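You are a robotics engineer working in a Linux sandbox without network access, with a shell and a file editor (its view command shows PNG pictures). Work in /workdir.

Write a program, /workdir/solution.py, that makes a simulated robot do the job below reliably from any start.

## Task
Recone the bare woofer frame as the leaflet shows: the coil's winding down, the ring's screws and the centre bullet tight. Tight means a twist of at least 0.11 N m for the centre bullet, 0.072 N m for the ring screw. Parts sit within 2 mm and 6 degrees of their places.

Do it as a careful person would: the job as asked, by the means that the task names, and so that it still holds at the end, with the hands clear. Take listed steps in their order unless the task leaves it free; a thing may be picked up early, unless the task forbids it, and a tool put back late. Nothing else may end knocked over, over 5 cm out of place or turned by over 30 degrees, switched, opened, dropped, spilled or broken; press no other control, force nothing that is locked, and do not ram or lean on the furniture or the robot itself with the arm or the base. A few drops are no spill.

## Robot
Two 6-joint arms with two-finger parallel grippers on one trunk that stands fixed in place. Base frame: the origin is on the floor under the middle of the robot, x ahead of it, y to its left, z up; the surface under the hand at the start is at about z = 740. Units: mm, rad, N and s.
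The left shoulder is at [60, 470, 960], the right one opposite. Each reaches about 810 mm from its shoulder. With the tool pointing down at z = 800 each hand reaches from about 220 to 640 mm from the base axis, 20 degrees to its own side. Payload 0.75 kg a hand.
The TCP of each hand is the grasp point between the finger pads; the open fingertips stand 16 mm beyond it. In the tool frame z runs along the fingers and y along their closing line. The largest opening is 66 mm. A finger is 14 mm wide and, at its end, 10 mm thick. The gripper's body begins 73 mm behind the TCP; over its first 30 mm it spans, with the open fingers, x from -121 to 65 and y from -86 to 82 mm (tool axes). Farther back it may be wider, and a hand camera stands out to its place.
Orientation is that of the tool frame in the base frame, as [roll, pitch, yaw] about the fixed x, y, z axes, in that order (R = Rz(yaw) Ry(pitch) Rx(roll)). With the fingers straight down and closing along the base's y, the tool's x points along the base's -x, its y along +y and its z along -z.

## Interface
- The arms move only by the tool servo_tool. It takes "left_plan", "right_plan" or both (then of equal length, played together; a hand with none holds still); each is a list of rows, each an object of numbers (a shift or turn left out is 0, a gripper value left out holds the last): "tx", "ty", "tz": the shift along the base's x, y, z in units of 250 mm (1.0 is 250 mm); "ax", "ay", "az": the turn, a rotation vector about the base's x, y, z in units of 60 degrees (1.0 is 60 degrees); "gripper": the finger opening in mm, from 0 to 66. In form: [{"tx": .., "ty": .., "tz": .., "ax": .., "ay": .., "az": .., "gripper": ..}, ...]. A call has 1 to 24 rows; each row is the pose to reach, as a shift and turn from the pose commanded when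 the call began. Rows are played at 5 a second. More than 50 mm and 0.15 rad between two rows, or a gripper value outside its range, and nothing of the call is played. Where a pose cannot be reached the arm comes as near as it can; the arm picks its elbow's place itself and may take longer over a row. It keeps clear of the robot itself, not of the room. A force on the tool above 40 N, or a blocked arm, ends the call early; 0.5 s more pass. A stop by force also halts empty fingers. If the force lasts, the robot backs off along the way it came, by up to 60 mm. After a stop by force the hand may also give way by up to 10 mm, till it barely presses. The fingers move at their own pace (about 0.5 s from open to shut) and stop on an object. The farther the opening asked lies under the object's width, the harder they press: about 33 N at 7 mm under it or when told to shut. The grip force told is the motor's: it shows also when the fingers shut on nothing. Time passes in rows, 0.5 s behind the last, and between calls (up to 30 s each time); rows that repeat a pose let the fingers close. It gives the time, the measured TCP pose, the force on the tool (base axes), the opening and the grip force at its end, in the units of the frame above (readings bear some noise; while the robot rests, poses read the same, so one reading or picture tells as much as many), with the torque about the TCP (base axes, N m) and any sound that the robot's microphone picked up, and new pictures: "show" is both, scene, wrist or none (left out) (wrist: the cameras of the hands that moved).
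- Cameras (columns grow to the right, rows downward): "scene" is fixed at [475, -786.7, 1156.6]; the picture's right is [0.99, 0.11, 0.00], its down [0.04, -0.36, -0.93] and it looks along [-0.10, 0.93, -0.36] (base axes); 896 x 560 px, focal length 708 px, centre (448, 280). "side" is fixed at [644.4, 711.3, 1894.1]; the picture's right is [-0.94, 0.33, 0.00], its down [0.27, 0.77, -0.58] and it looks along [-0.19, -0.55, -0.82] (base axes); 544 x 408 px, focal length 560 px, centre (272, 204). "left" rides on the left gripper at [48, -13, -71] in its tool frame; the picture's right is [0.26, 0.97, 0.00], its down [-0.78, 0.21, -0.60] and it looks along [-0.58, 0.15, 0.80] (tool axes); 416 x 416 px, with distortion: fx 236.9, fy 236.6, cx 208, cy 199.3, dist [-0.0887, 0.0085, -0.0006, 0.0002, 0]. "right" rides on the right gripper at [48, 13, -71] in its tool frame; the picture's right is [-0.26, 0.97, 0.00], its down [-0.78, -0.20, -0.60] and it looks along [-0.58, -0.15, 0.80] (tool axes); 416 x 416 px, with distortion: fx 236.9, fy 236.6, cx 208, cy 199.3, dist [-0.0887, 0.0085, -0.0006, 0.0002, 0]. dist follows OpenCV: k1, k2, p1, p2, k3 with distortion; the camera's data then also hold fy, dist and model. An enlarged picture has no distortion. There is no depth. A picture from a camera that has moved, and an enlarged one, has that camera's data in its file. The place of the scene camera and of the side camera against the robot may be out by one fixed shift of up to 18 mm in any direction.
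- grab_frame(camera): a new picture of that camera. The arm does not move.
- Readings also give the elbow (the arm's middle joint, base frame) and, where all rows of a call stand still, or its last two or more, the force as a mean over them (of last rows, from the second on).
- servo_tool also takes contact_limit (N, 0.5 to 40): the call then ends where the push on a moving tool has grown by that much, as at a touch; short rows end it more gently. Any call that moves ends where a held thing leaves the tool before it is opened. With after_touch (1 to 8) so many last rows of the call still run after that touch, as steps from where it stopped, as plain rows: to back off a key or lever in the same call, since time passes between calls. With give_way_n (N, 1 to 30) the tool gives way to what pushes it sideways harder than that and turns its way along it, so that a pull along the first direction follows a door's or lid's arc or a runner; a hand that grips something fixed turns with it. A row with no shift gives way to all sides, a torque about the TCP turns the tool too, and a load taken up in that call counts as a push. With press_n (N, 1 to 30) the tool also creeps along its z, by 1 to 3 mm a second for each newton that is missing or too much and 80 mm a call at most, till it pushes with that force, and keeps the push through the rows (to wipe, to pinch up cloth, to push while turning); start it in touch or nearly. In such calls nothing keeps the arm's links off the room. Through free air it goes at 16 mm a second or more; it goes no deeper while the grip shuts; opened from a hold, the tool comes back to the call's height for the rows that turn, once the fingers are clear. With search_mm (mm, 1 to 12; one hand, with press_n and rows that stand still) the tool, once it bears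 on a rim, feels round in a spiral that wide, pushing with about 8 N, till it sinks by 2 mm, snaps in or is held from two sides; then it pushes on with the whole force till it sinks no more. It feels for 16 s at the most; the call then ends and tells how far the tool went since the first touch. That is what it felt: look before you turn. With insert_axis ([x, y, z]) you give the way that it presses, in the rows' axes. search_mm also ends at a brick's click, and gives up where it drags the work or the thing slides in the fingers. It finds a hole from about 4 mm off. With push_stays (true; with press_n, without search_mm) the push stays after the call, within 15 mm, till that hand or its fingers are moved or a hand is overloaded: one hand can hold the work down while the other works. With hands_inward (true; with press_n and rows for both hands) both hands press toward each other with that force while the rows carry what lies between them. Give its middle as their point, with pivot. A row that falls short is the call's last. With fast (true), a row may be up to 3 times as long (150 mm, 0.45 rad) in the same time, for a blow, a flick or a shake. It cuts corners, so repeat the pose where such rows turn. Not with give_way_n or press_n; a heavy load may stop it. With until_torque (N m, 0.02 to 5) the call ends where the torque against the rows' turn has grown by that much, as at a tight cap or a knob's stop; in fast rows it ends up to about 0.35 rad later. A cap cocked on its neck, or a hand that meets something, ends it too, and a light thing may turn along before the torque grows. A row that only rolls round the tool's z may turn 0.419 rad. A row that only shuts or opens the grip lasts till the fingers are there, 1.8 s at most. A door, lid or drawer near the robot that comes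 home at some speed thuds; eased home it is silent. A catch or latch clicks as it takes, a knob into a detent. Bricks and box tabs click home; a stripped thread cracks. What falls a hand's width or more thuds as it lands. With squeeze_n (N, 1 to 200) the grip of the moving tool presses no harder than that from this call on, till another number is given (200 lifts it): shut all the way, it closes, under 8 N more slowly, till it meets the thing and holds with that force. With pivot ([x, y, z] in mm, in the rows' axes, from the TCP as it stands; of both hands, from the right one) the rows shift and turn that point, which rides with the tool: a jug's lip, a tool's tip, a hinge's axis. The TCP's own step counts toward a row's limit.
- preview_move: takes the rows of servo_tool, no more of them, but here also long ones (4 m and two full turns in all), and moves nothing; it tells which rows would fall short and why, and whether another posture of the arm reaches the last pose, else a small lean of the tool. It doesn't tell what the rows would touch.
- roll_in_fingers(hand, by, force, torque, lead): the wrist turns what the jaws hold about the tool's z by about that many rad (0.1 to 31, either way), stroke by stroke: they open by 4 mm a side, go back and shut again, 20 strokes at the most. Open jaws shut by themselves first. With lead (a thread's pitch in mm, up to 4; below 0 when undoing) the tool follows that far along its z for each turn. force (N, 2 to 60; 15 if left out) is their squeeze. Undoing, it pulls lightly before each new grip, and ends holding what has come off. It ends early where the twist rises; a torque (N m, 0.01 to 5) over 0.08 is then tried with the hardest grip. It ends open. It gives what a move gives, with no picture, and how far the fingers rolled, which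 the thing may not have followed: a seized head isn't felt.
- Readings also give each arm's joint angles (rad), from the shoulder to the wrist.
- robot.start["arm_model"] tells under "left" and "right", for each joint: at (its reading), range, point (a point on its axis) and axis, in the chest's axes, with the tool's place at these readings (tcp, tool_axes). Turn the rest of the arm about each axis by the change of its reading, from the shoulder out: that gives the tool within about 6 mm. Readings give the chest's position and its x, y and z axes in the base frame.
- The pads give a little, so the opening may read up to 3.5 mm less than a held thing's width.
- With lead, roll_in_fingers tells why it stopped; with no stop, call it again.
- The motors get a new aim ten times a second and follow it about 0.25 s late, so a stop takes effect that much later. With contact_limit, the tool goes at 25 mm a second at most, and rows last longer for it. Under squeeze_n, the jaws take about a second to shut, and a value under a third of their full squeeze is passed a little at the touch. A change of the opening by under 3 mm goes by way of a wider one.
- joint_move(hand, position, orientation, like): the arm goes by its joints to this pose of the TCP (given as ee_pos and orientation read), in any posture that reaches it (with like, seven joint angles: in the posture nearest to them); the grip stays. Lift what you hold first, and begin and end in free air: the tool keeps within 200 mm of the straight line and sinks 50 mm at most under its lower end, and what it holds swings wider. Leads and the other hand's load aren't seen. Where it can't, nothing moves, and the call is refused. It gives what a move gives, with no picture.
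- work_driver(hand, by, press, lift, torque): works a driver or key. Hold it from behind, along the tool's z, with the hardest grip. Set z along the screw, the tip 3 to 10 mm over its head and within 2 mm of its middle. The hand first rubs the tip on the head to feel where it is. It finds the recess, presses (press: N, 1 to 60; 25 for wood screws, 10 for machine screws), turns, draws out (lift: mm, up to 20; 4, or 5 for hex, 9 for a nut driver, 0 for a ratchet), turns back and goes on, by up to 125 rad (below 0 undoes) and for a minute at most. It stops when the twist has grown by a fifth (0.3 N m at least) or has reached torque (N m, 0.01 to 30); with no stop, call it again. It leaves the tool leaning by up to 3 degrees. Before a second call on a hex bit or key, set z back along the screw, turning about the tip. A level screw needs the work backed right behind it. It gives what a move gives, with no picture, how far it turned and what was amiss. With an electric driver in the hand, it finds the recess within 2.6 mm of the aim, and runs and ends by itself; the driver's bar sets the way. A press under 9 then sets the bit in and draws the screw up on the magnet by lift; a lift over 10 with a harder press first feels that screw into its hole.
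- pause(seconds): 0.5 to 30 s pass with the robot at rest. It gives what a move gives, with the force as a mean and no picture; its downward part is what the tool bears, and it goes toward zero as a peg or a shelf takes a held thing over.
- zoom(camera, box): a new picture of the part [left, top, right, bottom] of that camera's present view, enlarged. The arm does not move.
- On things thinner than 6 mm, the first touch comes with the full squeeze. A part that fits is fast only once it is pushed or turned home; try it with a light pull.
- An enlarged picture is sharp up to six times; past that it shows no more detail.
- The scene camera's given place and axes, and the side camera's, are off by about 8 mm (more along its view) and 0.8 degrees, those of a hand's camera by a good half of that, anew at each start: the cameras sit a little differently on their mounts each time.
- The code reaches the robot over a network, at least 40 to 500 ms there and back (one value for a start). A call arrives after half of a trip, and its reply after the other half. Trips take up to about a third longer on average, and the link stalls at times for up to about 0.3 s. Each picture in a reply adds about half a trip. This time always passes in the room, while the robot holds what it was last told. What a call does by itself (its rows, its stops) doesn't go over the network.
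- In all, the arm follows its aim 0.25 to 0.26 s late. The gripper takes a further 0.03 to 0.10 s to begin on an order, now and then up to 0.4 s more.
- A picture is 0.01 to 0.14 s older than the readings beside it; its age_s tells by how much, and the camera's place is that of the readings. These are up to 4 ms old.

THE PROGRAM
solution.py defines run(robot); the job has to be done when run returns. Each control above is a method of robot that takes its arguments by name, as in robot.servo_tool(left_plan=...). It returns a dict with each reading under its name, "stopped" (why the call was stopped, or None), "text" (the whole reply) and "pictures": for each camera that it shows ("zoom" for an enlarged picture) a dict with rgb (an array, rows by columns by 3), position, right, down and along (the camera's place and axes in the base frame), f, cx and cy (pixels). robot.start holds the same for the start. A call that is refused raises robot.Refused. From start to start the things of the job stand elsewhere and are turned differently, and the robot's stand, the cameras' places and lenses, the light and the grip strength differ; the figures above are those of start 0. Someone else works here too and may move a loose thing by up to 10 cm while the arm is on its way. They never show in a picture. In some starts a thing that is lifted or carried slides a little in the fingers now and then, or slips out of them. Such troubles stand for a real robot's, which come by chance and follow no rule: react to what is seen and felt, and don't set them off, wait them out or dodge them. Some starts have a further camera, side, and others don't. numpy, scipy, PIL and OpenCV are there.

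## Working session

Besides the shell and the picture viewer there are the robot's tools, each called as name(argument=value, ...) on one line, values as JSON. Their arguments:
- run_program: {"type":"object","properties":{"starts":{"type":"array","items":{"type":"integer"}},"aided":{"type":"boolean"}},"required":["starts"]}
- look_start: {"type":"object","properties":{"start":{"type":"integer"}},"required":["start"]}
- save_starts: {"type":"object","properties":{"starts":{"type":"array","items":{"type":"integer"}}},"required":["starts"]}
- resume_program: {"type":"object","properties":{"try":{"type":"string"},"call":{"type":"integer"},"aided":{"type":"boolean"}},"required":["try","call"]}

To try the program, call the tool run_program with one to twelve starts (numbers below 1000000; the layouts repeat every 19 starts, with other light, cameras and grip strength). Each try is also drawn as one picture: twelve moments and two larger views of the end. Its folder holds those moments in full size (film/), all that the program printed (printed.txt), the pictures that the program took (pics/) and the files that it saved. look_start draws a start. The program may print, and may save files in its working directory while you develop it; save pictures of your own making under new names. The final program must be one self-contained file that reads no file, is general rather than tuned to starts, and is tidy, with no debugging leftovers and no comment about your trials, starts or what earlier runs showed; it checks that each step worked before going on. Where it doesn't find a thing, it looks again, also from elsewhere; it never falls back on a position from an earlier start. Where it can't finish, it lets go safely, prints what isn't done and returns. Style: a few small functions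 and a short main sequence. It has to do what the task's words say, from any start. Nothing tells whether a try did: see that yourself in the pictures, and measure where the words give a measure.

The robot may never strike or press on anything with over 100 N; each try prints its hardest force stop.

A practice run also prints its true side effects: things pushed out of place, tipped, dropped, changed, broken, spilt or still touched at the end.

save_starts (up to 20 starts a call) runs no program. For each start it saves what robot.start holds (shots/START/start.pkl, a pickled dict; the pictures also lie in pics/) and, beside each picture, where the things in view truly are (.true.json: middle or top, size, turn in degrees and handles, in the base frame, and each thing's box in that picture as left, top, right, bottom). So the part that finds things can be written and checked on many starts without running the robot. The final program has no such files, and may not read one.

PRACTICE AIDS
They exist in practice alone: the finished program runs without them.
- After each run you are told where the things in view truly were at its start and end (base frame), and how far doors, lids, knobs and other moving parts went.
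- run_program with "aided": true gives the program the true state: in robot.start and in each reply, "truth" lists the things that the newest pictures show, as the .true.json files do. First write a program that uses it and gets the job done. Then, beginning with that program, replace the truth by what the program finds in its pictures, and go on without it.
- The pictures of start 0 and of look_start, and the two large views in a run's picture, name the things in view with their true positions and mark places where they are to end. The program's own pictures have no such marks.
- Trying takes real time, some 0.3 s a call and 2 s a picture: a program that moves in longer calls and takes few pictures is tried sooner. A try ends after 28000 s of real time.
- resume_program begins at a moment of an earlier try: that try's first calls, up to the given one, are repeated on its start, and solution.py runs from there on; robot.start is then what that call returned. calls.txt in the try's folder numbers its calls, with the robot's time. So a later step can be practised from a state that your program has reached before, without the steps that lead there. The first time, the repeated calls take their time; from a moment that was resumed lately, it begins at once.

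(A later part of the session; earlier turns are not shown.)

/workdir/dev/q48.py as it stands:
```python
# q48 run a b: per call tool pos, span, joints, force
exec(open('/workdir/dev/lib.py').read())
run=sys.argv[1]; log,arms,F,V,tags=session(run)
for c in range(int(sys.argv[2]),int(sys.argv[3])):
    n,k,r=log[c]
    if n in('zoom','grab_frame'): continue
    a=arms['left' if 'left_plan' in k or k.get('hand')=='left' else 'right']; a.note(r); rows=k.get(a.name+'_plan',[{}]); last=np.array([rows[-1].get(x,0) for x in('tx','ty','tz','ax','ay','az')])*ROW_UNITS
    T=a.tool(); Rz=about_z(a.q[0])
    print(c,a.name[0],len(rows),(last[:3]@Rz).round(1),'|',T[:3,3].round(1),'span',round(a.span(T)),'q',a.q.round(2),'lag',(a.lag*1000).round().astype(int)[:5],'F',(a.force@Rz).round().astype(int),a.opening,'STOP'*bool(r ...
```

run_program(starts=[76,77,79,80,81,82,87,89,90,93,95,98], aided=true)

```text
start 76: the program ran to its end; ended at 2383 s after 1420 calls; force stops 1, the hardest at 40 N; side effects: none; picture: runs/033_start76/film.png
truly, at the start (base frame, mm): bare woofer frame middle [360.0, -36.0, 776.0], turned -84.0 degrees; voice coil middle [370.0, 334.0, 760.0], turned 162.0 degrees; spider ring middle [331.0, 232.0, 754.0], turned -90.0 degrees; paper cone middle [498.0, 288.0, 754.0], turned -97.0 degrees; clamp ring middle [356.0, -216.0, 744.0], turned -88.0 degrees; centre bullet middle [605.0, -185.0, 777.0], turned -32.0 degrees; ring screw middle [470.0, -179.0, 749.0], turned -28.0 degrees; ring screw middle [520.0, 70.0, 749.0], turned -96.0 degrees; ring screw middle [472.0, -54.0, 749.0], turned 24.0 degrees; ring screw middle [468.0, -250.0, 749.0], turned -104.0 degrees; electric cross screwdriver middle [549.0, -248.0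, 899.0], turned -90.0 degrees; cross screwdriver middle [550.0, -334.0, 841.0], turned -90.0 degrees; way bar (green end pushed in: it drives in; red: o middle [544.0, -248.0, 848.0], slid to 5.0 (shut -5.0, open 5.0); electric cross screwdriver shaft middle [550.0, -248.0, 795.0], turned to -0.0 degrees (shut 0.0, open 360.0); scrap tray middle [420.0, -590.0, 754.0], turned -90.0 degrees
truly, at the end (base frame, mm): bare woofer frame middle [358.0, -33.0, 776.0], turned -88.0 degrees; voice coil middle [358.0, -33.0, 772.0], turned 132.0 degrees; spider ring middle [358.0, -33.0, 778.0], turned -159.0 degrees; paper cone middle [358.0, -34.0, 796.0], turned -131.0 degrees; clamp ring middle [358.0, -34.0, 809.0], turned -88.0 degrees; centre bullet middle [605.0, -185.0, 777.0], turned -32.0 degrees; ring screw middle [311.0, -83.0, 808.0], turned 131.0 degrees; ring screw middle [405.0, 16.0, 808.0], turned -87.0 degrees; ring screw middle [309.0, 14.0, 808.0], turned -37.0 degrees; ring screw middle [407.0, -80.0, 808.0], turned 23.0 degrees; cross screwdriver middle [550.0, -334.0, 841.0], turned -90.0 degrees; electric cross screwdriver middle [549.0, -248.0, 899.0], turned -90.0 degrees; way bar (green end pushed in: it drives in; red: o middle [544.0, -248.0, 848.0], slid to 5.0 (shut -5.0, open 5.0); scrap tray middle [420.0, -590.0, 754.0], turned -90.0 degrees; electric cross screwdriver shaft middle [550.0, -248.0, 795.0], turned to -0.0 degrees (shut 0.0, open 360.0)
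truly, parts that move: way bar (green end pushed in: it drives in; red: o slides from -5 (shut) to 5 (open) mm: 5 at the start, 5 to 5 on the way, 5 at the end; electric cross screwdriver shaft turns from 0 (shut) to 360 (open) degrees: -0 at the start, -0 to -0 on the way, -0 at the end
Trying again: the spider does not go down to its seat.
Trying again: the spider is not as it was.
Trying again: the screw is not as it was.
Trying again: the hand was held up over the bullet.
Trying again: the bullet is not to be seen.
Trying again: the bullet is not to be seen.
Trying again: the bullet is not to be seen.
Trying again: the bullet is not to be seen.
Stopped: the bullet is not to be seen. Not done: bullet.

start 77: the program ran to its end; ended at 1619 s after 1067 calls; force stops 0; side effects: none; picture: runs/033_start77/film.png
truly, at the start (base frame, mm): bare woofer frame middle [359.0, 81.0, 776.0], turned -102.0 degrees; voice coil middle [403.0, 203.0, 760.0], turned -100.0 degrees; spider ring middle [338.0, 323.0, 754.0], turned -87.0 degrees; paper cone middle [495.0, 355.0, 754.0], turned -139.0 degrees; clamp ring middle [392.0, -195.0, 744.0], turned 4.0 degrees; centre bullet middle [504.0, -91.0, 777.0], turned -97.0 degrees; ring screw middle [574.0, 85.0, 749.0], turned -17.0 degrees; ring screw middle [382.0, -83.0, 749.0], turned 5.0 degrees; ring screw middle [560.0, 216.0, 749.0], turned -150.0 degrees; ring screw middle [494.0, 101.0, 749.0], turned 118.0 degrees; electric cross screwdriver middle [549.0, -148.0, 899.0], turned -90.0 degrees; way bar (green end pushed in: it drives in; red: o middle [544.0, -148.0, 848.0], slid to 5.0 (shut -5.0, open 5.0); cross screwdriver middle [550.0, -234.0, 841.0], turned -90.0 degrees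; electric cross screwdriver shaft middle [550.0, -148.0, 795.0], turned to -0.0 degrees (shut 0.0, open 360.0)
truly, at the end (base frame, mm): bare woofer frame middle [358.0, 84.0, 776.0], turned -116.0 degrees; voice coil middle [358.0, 84.0, 772.0], turned -86.0 degrees; spider ring middle [359.0, 84.0, 778.0], turned -130.0 degrees; paper cone middle [359.0, 85.0, 796.0], turned 166.0 degrees; clamp ring middle [358.0, 85.0, 809.0], turned 109.0 degrees; centre bullet middle [358.0, 84.0, 803.0], turned -4.0 degrees; ring screw middle [380.0, 20.0, 808.0], turned -79.0 degrees; ring screw middle [294.0, 62.0, 808.0], turned -18.0 degrees; ring screw middle [423.0, 106.0, 808.0], turned 153.0 degrees; ring screw middle [336.0, 149.0, 808.0], turned 113.0 degrees; scrap tray middle [420.0, -490.0, 754.0], turned -90.0 degrees; cross screwdriver middle [550.0, -234.0, 841.0], turned -90.0 degrees; electric cross screwdriver middle [549.0, -148.0, 899.0], turned -90.0 degrees; mini-speaker body middle [380.0, -680.0, 767.0], turned -90.0 degrees; way bar (green end pushed in: it drives in; red: o middle [544.0, -148.0, 848.0], slid to 5.0 (shut -5.0, open 5.0)
truly, parts that move: way bar (green end pushed in: it drives in; red: o slides from -5 (shut) to 5 (open) mm: 5 at the start, 5 to 5 on the way, 5 at the end; electric cross screwdriver shaft turns from 0 (shut) to 360 (open) degrees: -0 at the start, -0 to -0 on the way, -0 at the end

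start 79: the program ran to its end; ended at 1798 s after 1197 calls; force stops 0; side effects: none; picture: runs/033_start79/film.png
truly, at the start (base frame, mm): bare woofer frame middle [395.0, -33.0, 776.0], turned 97.0 degrees; voice coil middle [346.0, 326.0, 760.0], turned 85.0 degrees; spider ring middle [330.0, 224.0, 754.0], turned -93.0 degrees; paper cone middle [502.0, 287.0, 754.0], turned 58.0 degrees; clamp ring middle [405.0, -257.0, 744.0], turned -79.0 degrees; centre bullet middle [555.0, 13.0, 777.0], turned -114.0 degrees; ring screw middle [563.0, 138.0, 749.0], turned 44.0 degrees; ring screw middle [329.0, 124.0, 749.0], turned -111.0 degrees; ring screw middle [434.0, -302.0, 748.0], turned 99.0 degrees; ring screw middle [502.0, 87.0, 749.0], turned 119.0 degrees; electric cross screwdriver middle [549.0, -248.0, 899.0], turned -90.0 degrees; way bar (green end pushed in: it drives in; red: o middle [544.0, -248.0, 848.0], slid to 5.0 (shut -5.0, open 5.0); cross screwdriver middle [550.0, -334.0, 841.0], turned -90.0 degrees; electric cross screwdriver shaft middle [550.0, -248.0, 795.0], turned to -0.0 degrees (shut 0.0, open 360.0)
truly, at the end (base frame, mm): bare woofer frame middle [383.0, -14.0, 776.0], turned 86.0 degrees; voice coil middle [383.0, -14.0, 772.0], turned 32.0 degrees; spider ring middle [383.0, -13.0, 778.0], turned -122.0 degrees; paper cone middle [383.0, -14.0, 796.0], turned 10.0 degrees; clamp ring middle [384.0, -14.0, 809.0], turned -48.0 degrees; centre bullet middle [383.0, -14.0, 803.0], turned -130.0 degrees; ring screw middle [434.0, 31.0, 808.0], turned -68.0 degrees; ring screw middle [338.0, 37.0, 808.0], turned 20.0 degrees; ring screw middle [428.0, -65.0, 808.0], turned -102.0 degrees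; ring screw middle [332.0, -59.0, 808.0], turned 118.0 degrees; cross screwdriver middle [550.0, -334.0, 841.0], turned -90.0 degrees; electric cross screwdriver middle [549.0, -248.0, 899.0], turned -90.0 degrees; way bar (green end pushed in: it drives in; red: o middle [544.0, -248.0, 848.0], slid to 5.0 (shut -5.0, open 5.0); scrap tray middle [420.0, -590.0, 754.0], turned -90.0 degrees; electric cross screwdriver shaft middle [550.0, -248.0, 795.0], turned to -0.0 degrees (shut 0.0, open 360.0)
truly, parts that move: way bar (green end pushed in: it drives in; red: o slides from -5 (shut) to 5 (open) mm: 5 at the start, 5 to 5 on the way, 5 at the end; electric cross screwdriver shaft turns from 0 (shut) to 360 (open) degrees: -0 at the start, -0 to -0 on the way, -0 at the end
Trying again: the screw is not as it was.
Trying again: the screw has swung in the fingers.
Trying again: the screw is not as it was.

start 80: the program ran to its end; ended at 1944 s after 1204 calls; force stops 0; side effects: none; picture: runs/033_start80/film.png
truly, at the start (base frame, mm): bare woofer frame middle [412.0, 29.0, 776.0], turned -86.0 degrees; voice coil middle [373.0, 170.0, 760.0], turned -99.0 degrees; spider ring middle [388.0, 285.0, 754.0], turned -99.0 degrees; paper cone middle [569.0, 222.0, 759.0], turned -20.0 degrees; clamp ring middle [446.0, -176.0, 744.0], turned -85.0 degrees; centre bullet middle [591.0, 89.0, 777.0], turned 45.0 degrees; ring screw middle [424.0, 189.0, 749.0], turned -112.0 degrees; ring screw middle [518.0, 8.0, 749.0], turned 101.0 degrees; ring screw middle [475.0, -79.0, 749.0], turned 157.0 degrees; ring screw middle [362.0, -79.0, 749.0], turned 10.0 degrees; electric cross screwdriver middle [599.0, -197.0, 899.0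], turned -90.0 degrees; way bar (green end pushed in: it drives in; red: o middle [594.0, -197.0, 848.0], slid to 5.0 (shut -5.0, open 5.0); cross screwdriver middle [600.0, -284.0, 841.0], turned -90.0 degrees; electric cross screwdriver shaft middle [600.0, -197.0, 795.0], turned to -0.0 degrees (shut 0.0, open 360.0)
truly, at the end (base frame, mm): bare woofer frame middle [384.0, 2.0, 776.0], turned -108.0 degrees; voice coil middle [384.0, 3.0, 772.0], turned -126.0 degrees; spider ring middle [384.0, 2.0, 778.0], turned -141.0 degrees; paper cone middle [384.0, 2.0, 796.0], turned -63.0 degrees; clamp ring middle [384.0, 2.0, 809.0], turned -63.0 degrees; centre bullet middle [384.0, 2.0, 803.0], turned 6.0 degrees; ring screw middle [444.0, 33.0, 808.0], turned -102.0 degrees; ring screw middle [353.0, 63.0, 808.0], turned 125.0 degrees; ring screw middle [323.0, -29.0, 808.0], turned -93.0 degrees; scrap tray middle [470.0, -540.0, 754.0], turned -90.0 degrees; cross screwdriver middle [600.0, -284.0, 841.0], turned -90.0 degrees; electric cross screwdriver middle [599.0, -197.0, 899.0], turned -90.0 degrees
truly, parts that move: way bar (green end pushed in: it drives in; red: o slides from -5 (shut) to 5 (open) mm: 5 at the start, 5 to 5 on the way, 5 at the end; electric cross screwdriver shaft turns from 0 (shut) to 360 (open) degrees: -0 at the start, -0 to -0 on the way, -0 at the end

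start 81: the program ran to its end; ended at 1671 s after 1131 calls; force stops 0; side effects: none; picture: runs/033_start81/film.png
truly, at the start (base frame, mm): bare woofer frame middle [373.0, 53.0, 776.0], turned -94.0 degrees; voice coil middle [492.0, 117.0, 760.0], turned 159.0 degrees; spider ring middle [333.0, 283.0, 754.0], turned -95.0 degrees; paper cone middle [475.0, 230.0, 762.0], turned -90.0 degrees; clamp ring middle [377.0, -219.0, 744.0], turned -133.0 degrees; centre bullet middle [570.0, 113.0, 777.0], turned -121.0 degrees; ring screw middle [314.0, -57.0, 749.0], turned -1.0 degrees; ring screw middle [558.0, 57.0, 749.0], turned 14.0 degrees; ring screw middle [483.0, -17.0, 749.0], turned 89.0 degrees; ring screw middle [462.0, -52.0, 749.0], turned 172.0 degrees; electric cross screwdriver middle [549.0, -198.0, 899.0], turned -90.0 degrees; way bar (green end pushed in: it drives in; red: o middle [544.0, -198.0, 848.0], slid to 5.0 (shut -5.0, open 5.0); cross screwdriver middle [550.0, -284.0, 841.0], turned -90.0 degrees; electric cross screwdriver shaft middle [550.0, -198.0, 795.0], turned to -0.0 degrees (shut 0.0, open 360.0); leaflet middle [759.0, 161.0, 873.0], turned -73.0 degrees
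truly, at the end (base frame, mm): bare woofer frame middle [367.0, 62.0, 776.0], turned -104.0 degrees; voice coil middle [367.0, 62.0, 772.0], turned 89.0 degrees; spider ring middle [367.0, 61.0, 778.0], turned -125.0 degrees; paper cone middle [367.0, 62.0, 796.0], turned -119.0 degrees; clamp ring middle [367.0, 62.0, 809.0], turned -14.0 degrees; centre bullet middle [367.0, 62.0, 803.0], turned 155.0 degrees; ring screw middle [308.0, 27.0, 808.0], turned -94.0 degrees; ring screw middle [425.0, 96.0, 808.0], turned -97.0 degrees; ring screw middle [332.0, 120.0, 808.0], turned -25.0 degrees; ring screw middle [401.0, 3.0, 808.0], turned -165.0 degrees; cross screwdriver middle [550.0, -284.0, 841.0], turned -90.0 degrees; scrap tray middle [420.0, -540.0, 754.0], turned -90.0 degrees; electric cross screwdriver middle [549.0, -198.0, 899.0], turned -90.0 degrees; way bar (green end pushed in: it drives in; red: o middle [544.0, -198.0, 848.0], slid to 5.0 (shut -5.0, open 5.0)
truly, parts that move: way bar (green end pushed in: it drives in; red: o slides from -5 (shut) to 5 (open) mm: 5 at the start, 5 to 5 on the way, 5 at the end; electric cross screwdriver shaft turns from 0 (shut) to 360 (open) degrees: -0 at the start, -0 to -0 on the way, -0 at the end
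Trying again: the bullet slipped out of the fingers.

start 82: the program ran to its end; ended at 1495 s after 1016 calls; force stops 0; side effects: none; picture: runs/033_start82/film.png
truly, at the start (base frame, mm): bare woofer frame middle [415.0, -112.0, 776.0], turned -92.0 degrees; voice coil middle [342.0, 29.0, 760.0], turned -29.0 degrees; spider ring middle [335.0, 130.0, 754.0], turned -90.0 degrees; paper cone middle [520.0, 119.0, 755.0], turned 146.0 degrees; clamp ring middle [371.0, -304.0, 744.0], turned -77.0 degrees; centre bullet middle [550.0, -53.0, 777.0], turned 63.0 degrees; ring screw middle [579.0, -105.0, 749.0], turned 92.0 degrees; ring screw middle [547.0, -91.0, 749.0], turned 139.0 degrees; ring screw middle [282.0, -98.0, 749.0], turned -39.0 degrees; ring screw middle [609.0, -137.0, 749.0], turned -2.0 degrees; electric cross screwdriver middle [549.0, -348.0, 899.0], turned -90.0 degrees; way bar (green end pushed in: it drives in; red: o middle [544.0, -348.0, 848.0], slid to 5.0 (shut -5.0, open 5.0); electric cross screwdriver shaft middle [550.0, -348.0, 795.0], turned to -0.0 degrees (shut 0.0, open 360.0); cross screwdriver middle [550.0, -434.0, 841.0], turned -90.0 degrees
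truly, at the end (base frame, mm): bare woofer frame middle [416.0, -115.0, 776.0], turned -117.0 degrees; voice coil middle [417.0, -115.0, 772.0], turned -73.0 degrees; spider ring middle [417.0, -115.0, 778.0], turned -142.0 degrees; paper cone middle [417.0, -115.0, 796.0], turned 74.0 degrees; clamp ring middle [417.0, -115.0, 809.0], turned -71.0 degrees; centre bullet middle [416.0, -115.0, 803.0], turned 35.0 degrees; ring screw middle [481.0, -93.0, 808.0], turned -152.0 degrees; ring screw middle [352.0, -136.0, 808.0], turned 5.0 degrees; ring screw middle [438.0, -179.0, 808.0], turned -42.0 degrees; ring screw middle [395.0, -50.0, 808.0], turned -60.0 degrees; electric cross screwdriver middle [549.0, -348.0, 899.0], turned -90.0 degrees; cross screwdriver middle [550.0, -434.0, 841.0], turned -90.0 degrees; way bar (green end pushed in: it drives in; red: o middle [544.0, -348.0, 848.0], slid to 5.0 (shut -5.0, open 5.0); electric cross screwdriver shaft middle [550.0, -348.0, 795.0], turned to -0.0 degrees (shut 0.0, open 360.0)
truly, parts that move: way bar (green end pushed in: it drives in; red: o slides from -5 (shut) to 5 (open) mm: 5 at the start, 5 to 5 on the way, 5 at the end; electric cross screwdriver shaft turns from 0 (shut) to 360 (open) degrees: -0 at the start, -0 to -0 on the way, -0 at the end

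start 87: the program ran to its end; ended at 1550 s after 1010 calls; force stops 0; side effects: none; picture: runs/033_start87/film.png
truly, at the start (base frame, mm): bare woofer frame middle [343.0, 54.0, 776.0], turned 180.0 degrees; voice coil middle [418.0, 180.0, 760.0], turned 100.0 degrees; spider ring middle [281.0, 273.0, 754.0], turned -90.0 degrees; paper cone middle [432.0, 289.0, 755.0], turned -172.0 degrees; clamp ring middle [320.0, -139.0, 744.0], turned -78.0 degrees; centre bullet middle [490.0, 83.0, 777.0], turned -170.0 degrees; ring screw middle [300.0, -242.0, 749.0], turned -24.0 degrees; ring screw middle [446.0, 66.0, 749.0], turned 107.0 degrees; ring screw middle [487.0, 193.0, 749.0], turned 75.0 degrees; ring screw middle [538.0, -5.0, 749.0], turned -108.0 degrees; electric cross screwdriver middle [499.0, -198.0, 899.0], turned -90.0 degrees; way bar (green end pushed in: it drives in; red: o middle [494.0, -198.0, 848.0], slid to 5.0 (shut -5.0, open 5.0); cross screwdriver middle [500.0, -284.0, 841.0], turned -90.0 degrees; electric cross screwdriver shaft middle [500.0, -198.0, 795.0], turned to -0.0 degrees (shut 0.0, open 360.0)
truly, at the end (base frame, mm): bare woofer frame middle [340.0, 56.0, 776.0], turned 176.0 degrees; voice coil middle [340.0, 56.0, 772.0], turned 92.0 degrees; spider ring middle [339.0, 56.0, 778.0], turned -110.0 degrees; paper cone middle [340.0, 56.0, 796.0], turned 149.0 degrees; clamp ring middle [340.0, 56.0, 809.0], turned -4.0 degrees; centre bullet middle [340.0, 56.0, 803.0], turned 173.0 degrees; ring screw middle [288.0, 12.0, 808.0], turned -91.0 degrees; ring screw middle [391.0, 100.0, 808.0], turned 56.0 degrees; ring screw middle [296.0, 108.0, 808.0], turned -31.0 degrees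; ring screw middle [384.0, 5.0, 808.0], turned -134.0 degrees; cross screwdriver middle [500.0, -284.0, 841.0], turned -90.0 degrees; electric cross screwdriver middle [499.0, -198.0, 899.0], turned -90.0 degrees; scrap tray middle [370.0, -540.0, 754.0], turned -90.0 degrees; way bar (green end pushed in: it drives in; red: o middle [494.0, -198.0, 848.0], slid to 5.0 (shut -5.0, open 5.0)
truly, parts that move: way bar (green end pushed in: it drives in; red: o slides from -5 (shut) to 5 (open) mm: 5 at the start, 5 to 5 on the way, 5 at the end; electric cross screwdriver shaft turns from 0 (shut) to 360 (open) degrees: -0 at the start, -0 to -0 on the way, -0 at the end

start 89: the program ran to its end; ended at 2146 s after 1193 calls; force stops 0; side effects: none; picture: runs/033_start89/film.png
truly, at the start (base frame, mm): bare woofer frame middle [385.0, -21.0, 776.0], turned 176.0 degrees; voice coil middle [347.0, 102.0, 760.0], turned 55.0 degrees; spider ring middle [339.0, 224.0, 754.0], turned -90.0 degrees; paper cone middle [486.0, 230.0, 758.0], turned 47.0 degrees; clamp ring middle [347.0, -225.0, 744.0], turned -92.0 degrees; centre bullet middle [620.0, 26.0, 777.0], turned -109.0 degrees; ring screw middle [445.0, -221.0, 749.0], turned 169.0 degrees; ring screw middle [313.0, -125.0, 749.0], turned -25.0 degrees; ring screw middle [587.0, -164.0, 749.0], turned -161.0 degrees; ring screw middle [617.0, 97.0, 749.0], turned -43.0 degrees; electric cross screwdriver middle [549.0, -247.0, 899.0], turned -90.0 degrees; way bar (green end pushed in: it drives in; red: o middle [544.0, -247.0, 848.0], slid to 5.0 (shut -5.0, open 5.0); cross screwdriver middle [550.0, -334.0, 841.0], turned -90.0 degrees; electric cross screwdriver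 shaft middle [550.0, -247.0, 795.0], turned to -0.0 degrees (shut 0.0, open 360.0)
truly, at the end (base frame, mm): bare woofer frame middle [373.0, 2.0, 776.0], turned 163.0 degrees; voice coil middle [373.0, 3.0, 772.0], turned 76.0 degrees; spider ring middle [373.0, 2.0, 778.0], turned -121.0 degrees; paper cone middle [374.0, 2.0, 796.0], turned -14.0 degrees; clamp ring middle [373.0, 2.0, 809.0], turned -107.0 degrees; centre bullet middle [373.0, 2.0, 803.0], turned 142.0 degrees; ring screw middle [405.0, -58.0, 808.0], turned -162.0 degrees; ring screw middle [313.0, -30.0, 808.0], turned -75.0 degrees; ring screw middle [341.0, 62.0, 808.0], turned 177.0 degrees; ring screw middle [433.0, 34.0, 808.0], turned 55.0 degrees; cross screwdriver middle [550.0, -334.0, 841.0], turned -90.0 degrees; electric cross screwdriver middle [549.0, -247.0, 899.0], turned -90.0 degrees; scrap tray middle [420.0, -590.0, 754.0], turned -90.0 degrees; way bar (green end pushed in: it drives in; red: o middle [544.0, -247.0, 848.0], slid to 5.0 (shut -5.0, open 5.0); electric cross screwdriver shaft middle [550.0, -247.0, 795.0], turned to -0.0 degrees (shut 0.0, open 360.0)
truly, parts that move: way bar (green end pushed in: it drives in; red: o slides from -5 (shut) to 5 (open) mm: 5 at the start, 5 to 5 on the way, 5 at the end; electric cross screwdriver shaft turns from 0 (shut) to 360 (open) degrees: -0 at the start, -0 to -0 on the way, -0 at the end
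Trying again: the coil does not go down to its seat.

start 90: the program ran to its end; ended at 1997 s after 1345 calls; force stops 0; side effects: none; picture: runs/033_start90/film.png
truly, at the start (base frame, mm): bare woofer frame middle [366.0, -10.0, 776.0], turned -4.0 degrees; voice coil middle [325.0, 119.0, 760.0], turned -123.0 degrees; spider ring middle [327.0, 226.0, 754.0], turned -90.0 degrees; paper cone middle [498.0, 230.0, 758.0], turned -72.0 degrees; clamp ring middle [387.0, -211.0, 744.0], turned -76.0 degrees; centre bullet middle [520.0, 57.0, 777.0], turned -82.0 degrees; ring screw middle [349.0, -216.0, 749.0], turned 72.0 degrees; ring screw middle [470.0, 98.0, 749.0], turned -156.0 degrees; ring screw middle [407.0, 103.0, 749.0], turned 118.0 degrees; ring screw middle [312.0, -189.0, 748.0], turned -112.0 degrees; electric cross screwdriver middle [549.0, -247.0, 899.0], turned -90.0 degrees; way bar (green end pushed in: it drives in; red: o middle [544.0, -247.0, 848.0], slid to 5.0 (shut -5.0, open 5.0); cross screwdriver middle [550.0, -334.0, 841.0], turned -90.0 degrees; electric cross screwdriver shaft middle [550.0, -247.0, 795.0], turned to -0.0 degrees (shut 0.0, open 360.0)
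truly, at the end (base frame, mm): bare woofer frame middle [371.0, -9.0, 776.0], turned -38.0 degrees; voice coil middle [371.0, -9.0, 772.0], turned -156.0 degrees; spider ring middle [371.0, -9.0, 778.0], turned -134.0 degrees; paper cone middle [371.0, -9.0, 796.0], turned -155.0 degrees; clamp ring middle [372.0, -9.0, 809.0], turned -83.0 degrees; centre bullet middle [371.0, -9.0, 803.0], turned -151.0 degrees; ring screw middle [304.0, -17.0, 808.0], turned 123.0 degrees; ring screw middle [439.0, 0.0, 808.0], turned -80.0 degrees; ring screw middle [363.0, 59.0, 808.0], turned 62.0 degrees; ring screw middle [380.0, -76.0, 808.0], turned -55.0 degrees; cross screwdriver middle [550.0, -334.0, 841.0], turned -90.0 degrees; electric cross screwdriver middle [549.0, -247.0, 899.0], turned -90.0 degrees; way bar (green end pushed in: it drives in; red: o middle [544.0, -247.0, 848.0], slid to 5.0 (shut -5.0, open 5.0); scrap tray middle [420.0, -590.0, 754.0], turned -90.0 degrees; electric cross screwdriver shaft middle [550.0, -247.0, 795.0], turned to -0.0 degrees (shut 0.0, open 360.0)
truly, parts that move: way bar (green end pushed in: it drives in; red: o slides from -5 (shut) to 5 (open) mm: 5 at the start, 5 to 5 on the way, 5 at the end; electric cross screwdriver shaft turns from 0 (shut) to 360 (open) degrees: -0 at the start, -0 to -0 on the way, -0 at the end
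Trying again: the screw is not as it was.
Trying again: the screw does not go down to its seat.

start 93: the program ran to its end; ended at 2084 s after 1060 calls; force stops 0; side effects: none; picture: runs/033_start93/film.png
truly, at the start (base frame, mm): bare woofer frame middle [403.0, -22.0, 776.0], turned 4.0 degrees; voice coil middle [569.0, -33.0, 760.0], turned -89.0 degrees; spider ring middle [335.0, 180.0, 754.0], turned -90.0 degrees; paper cone middle [469.0, 179.0, 758.0], turned 119.0 degrees; clamp ring middle [412.0, -326.0, 744.0], turned 88.0 degrees; centre bullet middle [496.0, -188.0, 777.0], turned 47.0 degrees; ring screw middle [613.0, -105.0, 749.0], turned 89.0 degrees; ring screw middle [285.0, 26.0, 749.0], turned -18.0 degrees; ring screw middle [406.0, -171.0, 749.0], turned 11.0 degrees; ring screw middle [370.0, -184.0, 749.0], turned -111.0 degrees; electric cross screwdriver middle [549.0, -298.0, 899.0], turned -90.0 degrees; way bar (green end pushed in: it drives in; red: o middle [544.0, -298.0, 848.0], slid to 5.0 (shut -5.0, open 5.0); cross screwdriver middle [550.0, -384.0, 841.0], turned -90.0 degrees; electric cross screwdriver shaft middle [550.0, -298.0, 795.0], turned to -0.0 degrees (shut 0.0, open 360.0)
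truly, at the end (base frame, mm): bare woofer frame middle [392.0, 0.0, 776.0], turned -3.0 degrees; voice coil middle [392.0, 0.0, 772.0], turned -76.0 degrees; spider ring middle [393.0, -1.0, 778.0], turned -98.0 degrees; paper cone middle [393.0, 0.0, 796.0], turned 70.0 degrees; clamp ring middle [392.0, 0.0, 809.0], turned -138.0 degrees; centre bullet middle [392.0, 0.0, 803.0], turned 104.0 degrees; ring screw middle [443.0, 45.0, 808.0], turned 67.0 degrees; ring screw middle [346.0, 50.0, 808.0], turned -94.0 degrees; ring screw middle [341.0, -46.0, 808.0], turned -38.0 degrees; ring screw middle [437.0, -51.0, 808.0], turned 172.0 degrees; electric cross screwdriver middle [549.0, -298.0, 899.0], turned -90.0 degrees; cross screwdriver middle [550.0, -384.0, 841.0], turned -90.0 degrees; way bar (green end pushed in: it drives in; red: o middle [544.0, -298.0, 848.0], slid to 5.0 (shut -5.0, open 5.0); electric cross screwdriver shaft middle [550.0, -298.0, 795.0], turned to -0.0 degrees (shut 0.0, open 360.0); scrap tray middle [420.0, -640.0, 754.0], turned -90.0 degrees
truly, parts that move: way bar (green end pushed in: it drives in; red: o slides from -5 (shut) to 5 (open) mm: 5 at the start, 5 to 5 on the way, 5 at the end; electric cross screwdriver shaft turns from 0 (shut) to 360 (open) degrees: -0 at the start, -0 to -0 on the way, -0 at the end
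Trying again: the ring is no longer under the hand.

start 95: the program ran to its end; ended at 1799 s after 1090 calls; force stops 0; side effects: none; picture: runs/033_start95/film.png
truly, at the start (base frame, mm): bare woofer frame middle [360.0, -36.0, 776.0], turned -84.0 degrees; voice coil middle [370.0, 335.0, 760.0], turned 162.0 degrees; spider ring middle [331.0, 232.0, 754.0], turned -90.0 degrees; paper cone middle [497.0, 289.0, 754.0], turned -97.0 degrees; clamp ring middle [356.0, -215.0, 744.0], turned -88.0 degrees; centre bullet middle [605.0, -184.0, 777.0], turned -32.0 degrees; ring screw middle [470.0, -179.0, 749.0], turned -28.0 degrees; ring screw middle [520.0, 70.0, 749.0], turned -96.0 degrees; ring screw middle [472.0, -54.0, 749.0], turned 24.0 degrees; ring screw middle [468.0, -250.0, 749.0], turned -104.0 degrees; electric cross screwdriver middle [549.0, -247.0, 899.0], turned -90.0 degrees; way bar (green end pushed in: it drives in; red: o middle [544.0, -247.0, 848.0], slid to 5.0 (shut -5.0, open 5.0); cross screwdriver middle [550.0, -334.0, 841.0], turned -90.0 degrees
truly, at the end (base frame, mm): bare woofer frame middle [359.0, -36.0, 776.0], turned -88.0 degrees; voice coil middle [359.0, -36.0, 772.0], turned 133.0 degrees; spider ring middle [359.0, -37.0, 778.0], turned -113.0 degrees; paper cone middle [359.0, -36.0, 796.0], turned -130.0 degrees; clamp ring middle [359.0, -36.0, 809.0], turned -88.0 degrees; centre bullet middle [605.0, -184.0, 777.0], turned -32.0 degrees; ring screw middle [313.0, -86.0, 808.0], turned -140.0 degrees; ring screw middle [405.0, 14.0, 808.0], turned 158.0 degrees; ring screw middle [409.0, -82.0, 808.0], turned -40.0 degrees; ring screw middle [309.0, 10.0, 808.0],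 turned -14.0 degrees; cross screwdriver middle [550.0, -334.0, 841.0], turned -90.0 degrees; electric cross screwdriver middle [549.0, -247.0, 899.0], turned -90.0 degrees; scrap tray middle [420.0, -590.0, 754.0], turned -90.0 degrees; way bar (green end pushed in: it drives in; red: o middle [544.0, -247.0, 848.0], slid to 5.0 (shut -5.0, open 5.0); electric cross screwdriver shaft middle [550.0, -247.0, 795.0], turned to -0.0 degrees (shut 0.0, open 360.0)
truly, parts that move: way bar (green end pushed in: it drives in; red: o slides from -5 (shut) to 5 (open) mm: 5 at the start, 5 to 5 on the way, 5 at the end; electric cross screwdriver shaft turns from 0 (shut) to 360 (open) degrees: -0 at the start, -0 to -0 on the way, -0 at the end
Trying again: the hand was held up over the bullet.
Trying again: the bullet is not to be seen.
Trying again: the bullet is not to be seen.
Stopped: row 1 steps farther than a row can; nothing moved. Not done: bullet.

start 98: the program ran to its end; ended at 1721 s after 1145 calls; force stops 0; side effects: none; picture: runs/033_start98/film.png
truly, at the start (base frame, mm): bare woofer frame middle [395.0, -33.0, 776.0], turned 97.0 degrees; voice coil middle [346.0, 326.0, 760.0], turned 85.0 degrees; spider ring middle [330.0, 224.0, 754.0], turned -93.0 degrees; paper cone middle [502.0, 287.0, 754.0], turned 58.0 degrees; clamp ring middle [405.0, -257.0, 744.0], turned -79.0 degrees; centre bullet middle [555.0, 13.0, 777.0], turned -114.0 degrees; ring screw middle [563.0, 138.0, 749.0], turned 44.0 degrees; ring screw middle [329.0, 124.0, 749.0], turned -111.0 degrees; ring screw middle [434.0, -302.0, 748.0], turned 99.0 degrees; ring screw middle [502.0, 87.0, 749.0], turned 119.0 degrees; electric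 cross screwdriver middle [549.0, -248.0, 899.0], turned -90.0 degrees; cross screwdriver middle [550.0, -334.0, 841.0], turned -90.0 degrees; way bar (green end pushed in: it drives in; red: o middle [544.0, -248.0, 848.0], slid to 5.0 (shut -5.0, open 5.0); electric cross screwdriver shaft middle [550.0, -248.0, 795.0], turned to -0.0 degrees (shut 0.0, open 360.0); scrap tray middle [420.0, -590.0, 754.0], turned -90.0 degrees; leaflet middle [746.0, -56.0, 873.0], turned -86.0 degrees
truly, at the end (base frame, mm): bare woofer frame middle [378.0, -14.0, 776.0], turned 96.0 degrees; voice coil middle [378.0, -13.0, 772.0], turned 36.0 degrees; spider ring middle [378.0, -14.0, 778.0], turned -113.0 degrees; paper cone middle [378.0, -13.0, 796.0], turned 18.0 degrees; clamp ring middle [378.0, -14.0, 809.0], turned -39.0 degrees; centre bullet middle [378.0, -14.0, 803.0], turned -151.0 degrees; ring screw middle [421.0, 39.0, 808.0], turned -17.0 degrees; ring screw middle [326.0, 29.0, 808.0], turned 11.0 degrees; ring screw middle [431.0, -56.0, 808.0], turned -4.0 degrees; ring screw middle [336.0, -66.0, 808.0], turned 75.0 degrees; cross screwdriver middle [550.0, -334.0, 841.0], turned -90.0 degrees; electric cross screwdriver middle [549.0, -248.0, 899.0], turned -90.0 degrees; way bar (green end pushed in: it drives in; red: o middle [544.0, -248.0, 848.0], slid to 5.0 (shut -5.0, open 5.0); scrap tray middle [420.0, -590.0, 754.0], turned -90.0 degrees; electric cross screwdriver shaft middle [550.0, -248.0, 795.0], turned to -0.0 degrees (shut 0.0, open 360.0)
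truly, parts that move: way bar (green end pushed in: it drives in; red: o slides from -5 (shut) to 5 (open) mm: 5 at the start, 5 to 5 on the way, 5 at the end; electric cross screwdriver shaft turns from 0 (shut) to 360 (open) degrees: -0 at the start, -0 to -0 on the way, -0 at the end
Trying again: the screw is not as it was.
```

```bash
cd /workdir; for r in 76 95; do echo == $r; awk '/^> plan.*$/{b=""} {b=b"\n"$0} /TROUBLE pick the hand was held up over the bullet/{print b; exit}' runs/033_start$r/out.txt | cut -c1-200; grep -n "< survey" runs/033_start$r/out.txt | cut -c1-600; done; tail -30 runs/033_start95/out.txt | cut -c1-200; tail -4 runs/033_start95/calls.txt | cut -c1-300
```

```text
== 76

> plan 1095 t 1636.4 w 3182 cpu 158
< plan right bullet [ 608.  -183.5  777. ] t0 tilt 60 span 578 place bullet [ 290. -290.  777.] t0
> pick 1095 t 1636.4 w 3190 cpu 166 right bullet [ 608.  -183.5  777. ] t0
  fit pick bullet [1103] [-1.9  -3.42  0.  ] [ 0.   0.  -2.3] 0.74 at [ 606.1 -186.9  777. ] true [605.0, -185.0, 777.0] y-32 t0
  fit pick bullet [1105] [-0.98  0.65  0.  ] [ 0.   0.  -1.8] 0.66 at [ 605.1 -186.3  777. ] true [605.0, -185.0, 777.0] y-32 t0
      c 1106 4.6 [-12.4  16.2  15.9] 2.3 [-21. -16.  10.] 32
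      c 1107 4.2 [-11.6  16.3  14.4] 2.0 [-5.  4.  9.] 35
      c 1108 4.8 [-11.3  16.1  12. ] 1.8 [-7.  2. 10.] 39
      c 1109 4.6 [-10.6  15.9   9.7] 1.5 [-12.  -2.  11.] 42
      c 1110 4.2 [-10.4  15.9   7.5] 2.0 [-10.   3.   9.] 35
      c 1111 5.0 [-10.3  15.9   7.6] 1.9 [-4. 13.  9.] 42
    approach pick 19.77
< TROUBLE pick the hand was held up over the bullet
14:< survey [('cone', [496.0, 289.0, 753.0]), ('spider', [329.0, 232.0, 754.0]), ('coil', [368.0, 334.0, 760.0]), ('ring', [356.0, -216.0, 744.0]), ('bullet', [608.0, -184.0, 777.0]), ('screw', [468.0, -251.0, 749.0]), ('screw', [472.0, -54.0, 749.0]), ('screw', [516.0, 70.0, 749.0]), ('screw', [470.0, -179.0, 749.0]), [[552.0, -287.0, 811.0, 0.0, 36.0, 95.0]], np.float64(570.5), 36]
== 95

> plan 929 t 1424.1 w 2900 cpu 133
< plan right bullet [ 606.5 -182.   777. ] t0 tilt 60 span 578 place bullet [ 290. -140.  777.] t0
> pick 929 t 1424.1 w 2909 cpu 142 right bullet [ 606.5 -182.   777. ] t0
  fit pick bullet [937] [-2.12 -2.8   0.  ] [ 0.   0.  -0.1] 0.81 at [ 604.4 -184.8  777. ] true [605.0, -184.0, 777.0] y-32 t0
  fit pick bullet [939] [ 0.1  -0.09  0.  ] [ 0.   0.  -0.8] 0.83 at [ 604.5 -184.9  777. ] true [605.0, -184.0, 777.0] y-32 t0
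      c 940 4.4 [-12.7  15.6  16.8] 1.6 [-16. -11.  10.] 37
      c 941 4.3 [-11.8  16.1  15.8] 1.7 [-19. -13.  12.] 42
    approach pick 24.77
< TROUBLE pick the hand was held up over the bullet
15:< survey [('cone', [496.0, 289.0, 754.0]), ('spider', [329.0, 232.0, 754.0]), ('coil', [368.0, 335.0, 760.0]), ('ring', [355.0, -216.0, 744.0]), ('bullet', [606.0, -182.0, 777.0]), ('screw', [467.0, -250.0, 749.0]), ('screw', [472.0, -54.0, 749.0]), ('screw', [520.0, 70.0, 749.0]), ('screw', [468.0, -179.0, 749.0]), [[548.0, -286.0, 811.0, 0.0, 36.0, 95.0]], np.float64(570.5), 37]
  fit recognise/s bullet [1013, 1018, 1024] [-0.35  0.05  0.28] [0.4 0.4 0.6] 0.33 at [ 625.9 -606.5  750.4] true [605.0, -184.0, 777.0] y-32 t0
  fit recognise/s bullet [1013, 1018, 1024] [-0.03  0.21 -0.03] [-0.   1.3 -0.5] 0.34 at [ 626.2 -598.3  750.2] true [605.0, -184.0, 777.0] y-32 t0
  fit recognise/s bullet [1013, 1018, 1024] [0. 0. 0.] [0. 0. 0.] 0.0 at [ 623.9 -591.   751.5] true [605.0, -184.0, 777.0] y-32 t0
  fit recognise/s bullet [1013, 1018, 1024] [0. 0. 0.] [0. 0. 0.] 0.0 at [ 623.9 -598.4  751.5] true [605.0, -184.0, 777.0] y-32 t0
< examine None
> examine 1025 t 1640.2 w 3129 cpu 165 bullet [564. 406. 740.]
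  fit recognise/s bullet [1033, 1038, 1042] [0. 0. 0.] [0. 0. 0.] 0.0 at [563.8 403.6 751.6] true [605.0, -184.0, 777.0] y-32 t0
  fit recognise/s bullet [1033, 1038, 1042] [0. 0. 0.] [0. 0. 0.] 0.0 at [558.1 403.5 751.5] true [605.0, -184.0, 777.0] y-32 t0
  fit recognise/s bullet [1033, 1038, 1042] [0. 0. 0.] [0. 0. 0.] 0.0 at [564.5 406.  751.5] true [605.0, -184.0, 777.0] y-32 t0
  fit recognise/s bullet [1033, 1038, 1042] [0. 0. 0.] [0. 0. 0.] 0.0 at [576.4 406.6 748.6] true [605.0, -184.0, 777.0] y-32 t0
< examine None
> examine 1043 t 1681.4 w 3171 cpu 170 bullet [ 606. -184.  740.]
< examine None
> examine 1043 t 1681.4 w 3174 cpu 172 bullet [ 650. -191.  740.]
< examine None
> examine 1043 t 1681.4 w 3176 cpu 174 bullet [357. -37. 770.]
  fit recognise/s bullet [1049, 1054, 1059] [0. 0. 0.] [0. 0. 0.] 0.0 at [344.7 -25.  806.2] true [605.0, -184.0, 777.0] y-32 t0
  fit recognise/s bullet [1049, 1054, 1059] [0. 0. 0.] [0. 0. 0.] 0.0 at [346.2 -14.8 811. ] true [605.0, -184.0, 777.0] y-32 t0
  fit recognise/s bullet [1049, 1054, 1059] [0. 0. 0.] [0. 0. 0.] 0.0 at [361.  -62.9 816. ] true [605.0, -184.0, 777.0] y-32 t0
  fit recognise/s bullet [1049, 1054, 1059] [0. 0. 0.] [0. 0. 0.] 0.0 at [364.7 -66.6 822. ] true [605.0, -184.0, 777.0] y-32 t0
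  fit recognise/s bullet [1049, 1054, 1059] [0. 0. 0.] [0. 0. 0.] 0.0 at [339.7 -20.2 807.5] true [605.0, -184.0, 777.0] y-32 t0
  fit recognise/s bullet [1049, 1054, 1059] [0. 0. 0.] [0. 0. 0.] 0.0 at [340.7 -21.2 806.4] true [605.0, -184.0, 777.0] y-32 t0
  fit recognise/s bullet [1049, 1054, 1059] [0. 0. 0.] [0. 0. 0.] 0.0 at [338.1 -26.4 812. ] true [605.0, -184.0, 777.0] y-32 t0
  fit recognise/s bullet [1049, 1054, 1059] [0. 0. 0.] [0. 0. 0.] 0.0 at [337.8 -24.6 808.7] true [605.0, -184.0, 777.0] y-32 t0
< examine None
> gather 1060 t 1722.0 w 3221 cpu 179 bullet
> examine 1077 t 1759.4 w 3260 cpu 181 bullet [557. 414. 740.]
    !! 1084 ['left hand out of reach, approached as far as the arm can: row 4 (row 4: joint 6 at its end (1 is at the shoulder); short by 13.0 mm and 0.017 rad)']
    !! 1085 ['left hand out of reach, approached as far as the arm can: row 1 (row 1: joint 6 at its end (1 is at the shoulder); short by 35.0 mm and 0.052 rad)']
END t 1798.7 w 3296
1086 1790.0 s servo_tool
1087 1795.5 s servo_tool
1088 1797.7 s servo_tool
1089 1798.7 s servo_tool
```

```bash
cd /workdir; grep -n "sighted screw" runs/033_start80/out.txt | cut -c1-200 | tail -8; python3 - <<'EOF'
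from PIL import Image
im=Image.open('/workdir/runs/033_start76/film.png'); print(im.size)
EOF
ls runs/033_start76/film
```

```text
682:  fit sighted screw [677, 678] [-0.03  0.45 -0.07] [ 0.2  0.1 -0. ] 0.77 at [359.   69.8 807.9] true [360.0, 75.0, 808.0] y147 t0
683:< sighted screw [359.   69.8 807.9] t0
762:  fit sighted screw [777, 778] [-0.9   0.79  0.11] [-0.   1.4 -0. ] 0.77 at [366.1 -25.5 808.1] true [366.0, -21.0, 808.0] y-72 t0
763:< sighted screw [366.1 -25.5 808.1] t1
843:  fit sighted screw [873, 874] [ 0.16 -0.12  0.14] [ 0.3 -1.5 -0. ] 0.73 at [456.1  79.  808.1] true [457.0, 84.0, 808.0] y-81 t0
844:< sighted screw [456.1  79.  808.1] t2
943:  fit sighted screw [1012, 1013] [-0.91 -0.22 -0.55] [-0.2  0.8 -0. ] 0.68 at [435.5 -48.2 807.4] true [435.0, -44.0, 808.0] y-102 t0
944:< sighted screw [435.5 -48.2 807.4] t1
(1280, 1000)
00_0s.png
01_54s.png
02_108s.png
03_224s.png
04_351s.png
05_550s.png
06_814s.png
07_1010s.png
08_1245s.png
09_1620s.png
10_1998s.png
11_2383s.png
```

```bash
cd /workdir; export OMP_NUM_THREADS=1 OPENBLAS_NUM_THREADS=1; cat dev/sh2.py | head -20; python3 dev/sh2.py 033_start95:937,939; python3 dev/q48.py 033_start95 930 945 2>&1 | cut -c1-220;  python3 dev/q48.py 033_start95 1076 1090 2>&1 | cut -c1-220
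```

```text
# sh2.py run:call[,call] ... : montage of views with their best tagged outline
exec(open('/workdir/dev/lib.py').read())
ims=[]
for item in sys.argv[1:]:
    run,calls=item.split(':'); log,arms,F,V,tags=session(run)
    for c in map(int,calls.split(',')):
        T=[t for t in tags if t[1]==c] or [('- - 0',c,None)]; t,_,at=T[0] if T[0][0].startswith('gauge') else max(T,key=lambda t:float(t[0].split()[-1]))
        im=draw(V[c],SH[t.split()[1]] if at is not None else None,at,1,edges=False); cv2.putText(im,f'{run[9:]} {t} {c}',(3,14),0,.5,(255,255,0)); ims.append(im)
mont(ims,'v/a.png',min(4,len(ims)),416)
930 l 3 [ -9.7   0.1 -10.3] | [397.8  21.3 884.5] span 579 q [-0.94  0.86  0.8   0.02  1.49  0.77] lag [ -1 -36   4   0  -6] F [38  0  1] 20.1 
931 l 24 [-198.6  365.8  163.4] | [ 243.5  398.7 1074.9] span 355 q [-0.11 -0.6   2.09 -0.25  1.58  1.3 ] lag [  1 -14  11  -3   6] F [11 -3  7] 20.1 
932 l 3 [-14.4   4.7 -12.6] | [ 227.7  404.3 1062.7] span 334 q [-0.08 -0.68  2.17 -0.25  1.56  1.32] lag [  0 -15  11  -2  -6] F [11  0 10] 20.1 
933 l 2 [0. 0. 0.] | [ 227.6  404.9 1062.5] span 333 q [-0.08 -0.68  2.17 -0.25  1.55  1.32] lag [ -1 -14  11  -3  -6] F [10  2  9] 65.5 
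934 r 24 [350.8 -81.2 -24.6] | [ 546.5 -231.4 1029.8] span 561 q [ 0.73  0.62  0.97 -0.83  1.56  1.13] lag [ 2 15 -9 -4  1] F [-24  -1  -6] 36.7 
935 r 6 [ 62.6  39.8 -18.7] | [ 556.4 -157.9 1010.1] span 578 q [ 0.85  0.81  0.81 -1.03  1.53  1.61] lag [ 1 16 -7 -3  0] F [-27   0  -4] 36.7 
936 r 9 [  11.6   -1.4 -169.2] | [ 562.5 -149.5  839.4] span 569 q [ 0.85  1.06  0.9  -1.06  1.37  1.92] lag [ 1 19 -8 -4 -3] F [-26   0   6] 36.7 
938 r 5 [  1.7 -29.4 -27.3] | [ 583.5 -163.1  814.9] span 573 q [ 0.81  1.12  0.86 -1.09  1.32  1.93] lag [-4 20 -6  0 -3] F [-25   2   7] 36.7 
940 r 2 [-1.5 -2.5 -4.5] | [ 584.  -163.1  814.4] span 573 q [ 0.81  1.13  0.86 -1.09  1.31  1.93] lag [-8 37  2 -3 -2] F [-19   4  10] 36.7 
941 r 2 [-1.7 -2.5 -4.3] | [ 584.9 -162.6  813.3] span 574 q [ 0.81  1.13  0.85 -1.09  1.31  1.93] lag [-11  42   2  -1  -1] F [-23   5  12] 36.5 
942 r 3 [ 5.4  3.8 14.9] | [ 585.  -162.6  813.9] span 574 q [ 0.81  1.13  0.84 -1.08  1.32  1.93] lag [-3  7  1 -4  0] F [-4  1  2] 36.2 
943 r 2 [0. 0. 0.] | [ 585.8 -159.1  815.1] span 575 q [ 0.81  1.13  0.84 -1.09  1.31  1.93] lag [-3 -3  2  2 -3] F [ 6  2 -1] 46.9 
944 r 7 [ 0.2 46.1 50. ] | [ 552.7 -139.8  846.6] span 571 q [ 0.88  1.06  0.88 -1.06  1.41  1.92] lag [  1 -33   3   3   4] F [27 -1 -9] 48.3 
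1077 l 24 [   5.6   90.7 -117.6] | [383.1 166.5 955.7] span 437 q [-0.83  0.18  1.73  0.19  0.99  0.5 ] lag [ 3 12 10 -3 -6] F [ 4 -2  7] 65.5 
1078 l 24 [ 49.1 112.2 -60.6] | [472.9 247.  895. ] span 418 q [-0.41  0.29  1.81 -0.32  0.71 -0.97] lag [ 1 16  8 -4 -3] F [ 1 -1  6] 65.5 
1079 l 24 [ 78.  176.2 -43.7] | [549.6 421.  852.7] span 395 q [ 0.01  0.38  1.92 -0.76  0.41 -2.52] lag [ 1 11  6  1 -6] F [3 0 5] 65.5 
1080 l 9 [ 13.8  75.3 -21.4] | [553.4 497.6 831.1] span 383 q [ 0.16  0.42  1.97 -1.07  0.3  -2.83] lag [ 0  9  4 -3 -6] F [1 1 4] 65.5 
1081 l 3 [-2.8 -1.1 -3.1] | [551.7 497.3 828.3] span 381 q [ 0.17  0.43  1.98 -1.14  0.31 -2.77] lag [ 1 14 10 -2  6] F [ 4 -2  5] 65.5 
1082 l 2 [0. 0. 0.] | [551.3 497.3 827.9] span 381 q [ 0.17  0.43  1.98 -1.13  0.31 -2.77] lag [ 1 14  8 -2  6] F [ 2 -1  5] 65.5 
1084 l 8 [  7.7  -0.8 154.7] | [550.  497.4 879.1] span 385 q [ 0.17  0.31  1.96 -0.85  0.39 -3.07] lag [  0 -25 -12   1   6] F [ -2  -1 -10] 65.5 
1085 l 24 [  17.3 -100.9   49.6] | [549.5 498.  883.5] span 385 q [ 0.18  0.3   1.96 -0.84  0.4  -3.07] lag [  1 -27 -11   2   5] F [  0  -1 -10] 65.5 
1086 l 24 [-128.1  -83.5  101.1] | [437.2 407.9 998.9] span 372 q [ 0.08 -0.1   2.02 -0.58  0.96 -1.15] lag [ -1 -22   9   3   6] F [16  0  0] 65.5 
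1087 l 24 [-162.3  -17.    51.7] | [ 272.5  395.2 1057.9] span 346 q [-0.04 -0.54  2.12 -0.34  1.46  0.82] lag [ -1 -15   6   2   6] F [10  0  2] 65.5 
1088 l 8 [-45.7   5.6   2.5] | [ 227.4  403.  1060.6] span 332 q [-0.08 -0.68  2.18 -0.26  1.55  1.31] lag [ -2 -15  10   3   7] F [12  1  6] 65.5 
1089 l 2 [0. 0. 0.] | [ 226.9  403.  1060.4] span 332 q [-0.09 -0.68  2.18 -0.25  1.55  1.31] lag [ -1 -12   9   3   6] F [10  1  5] 65.5 
```

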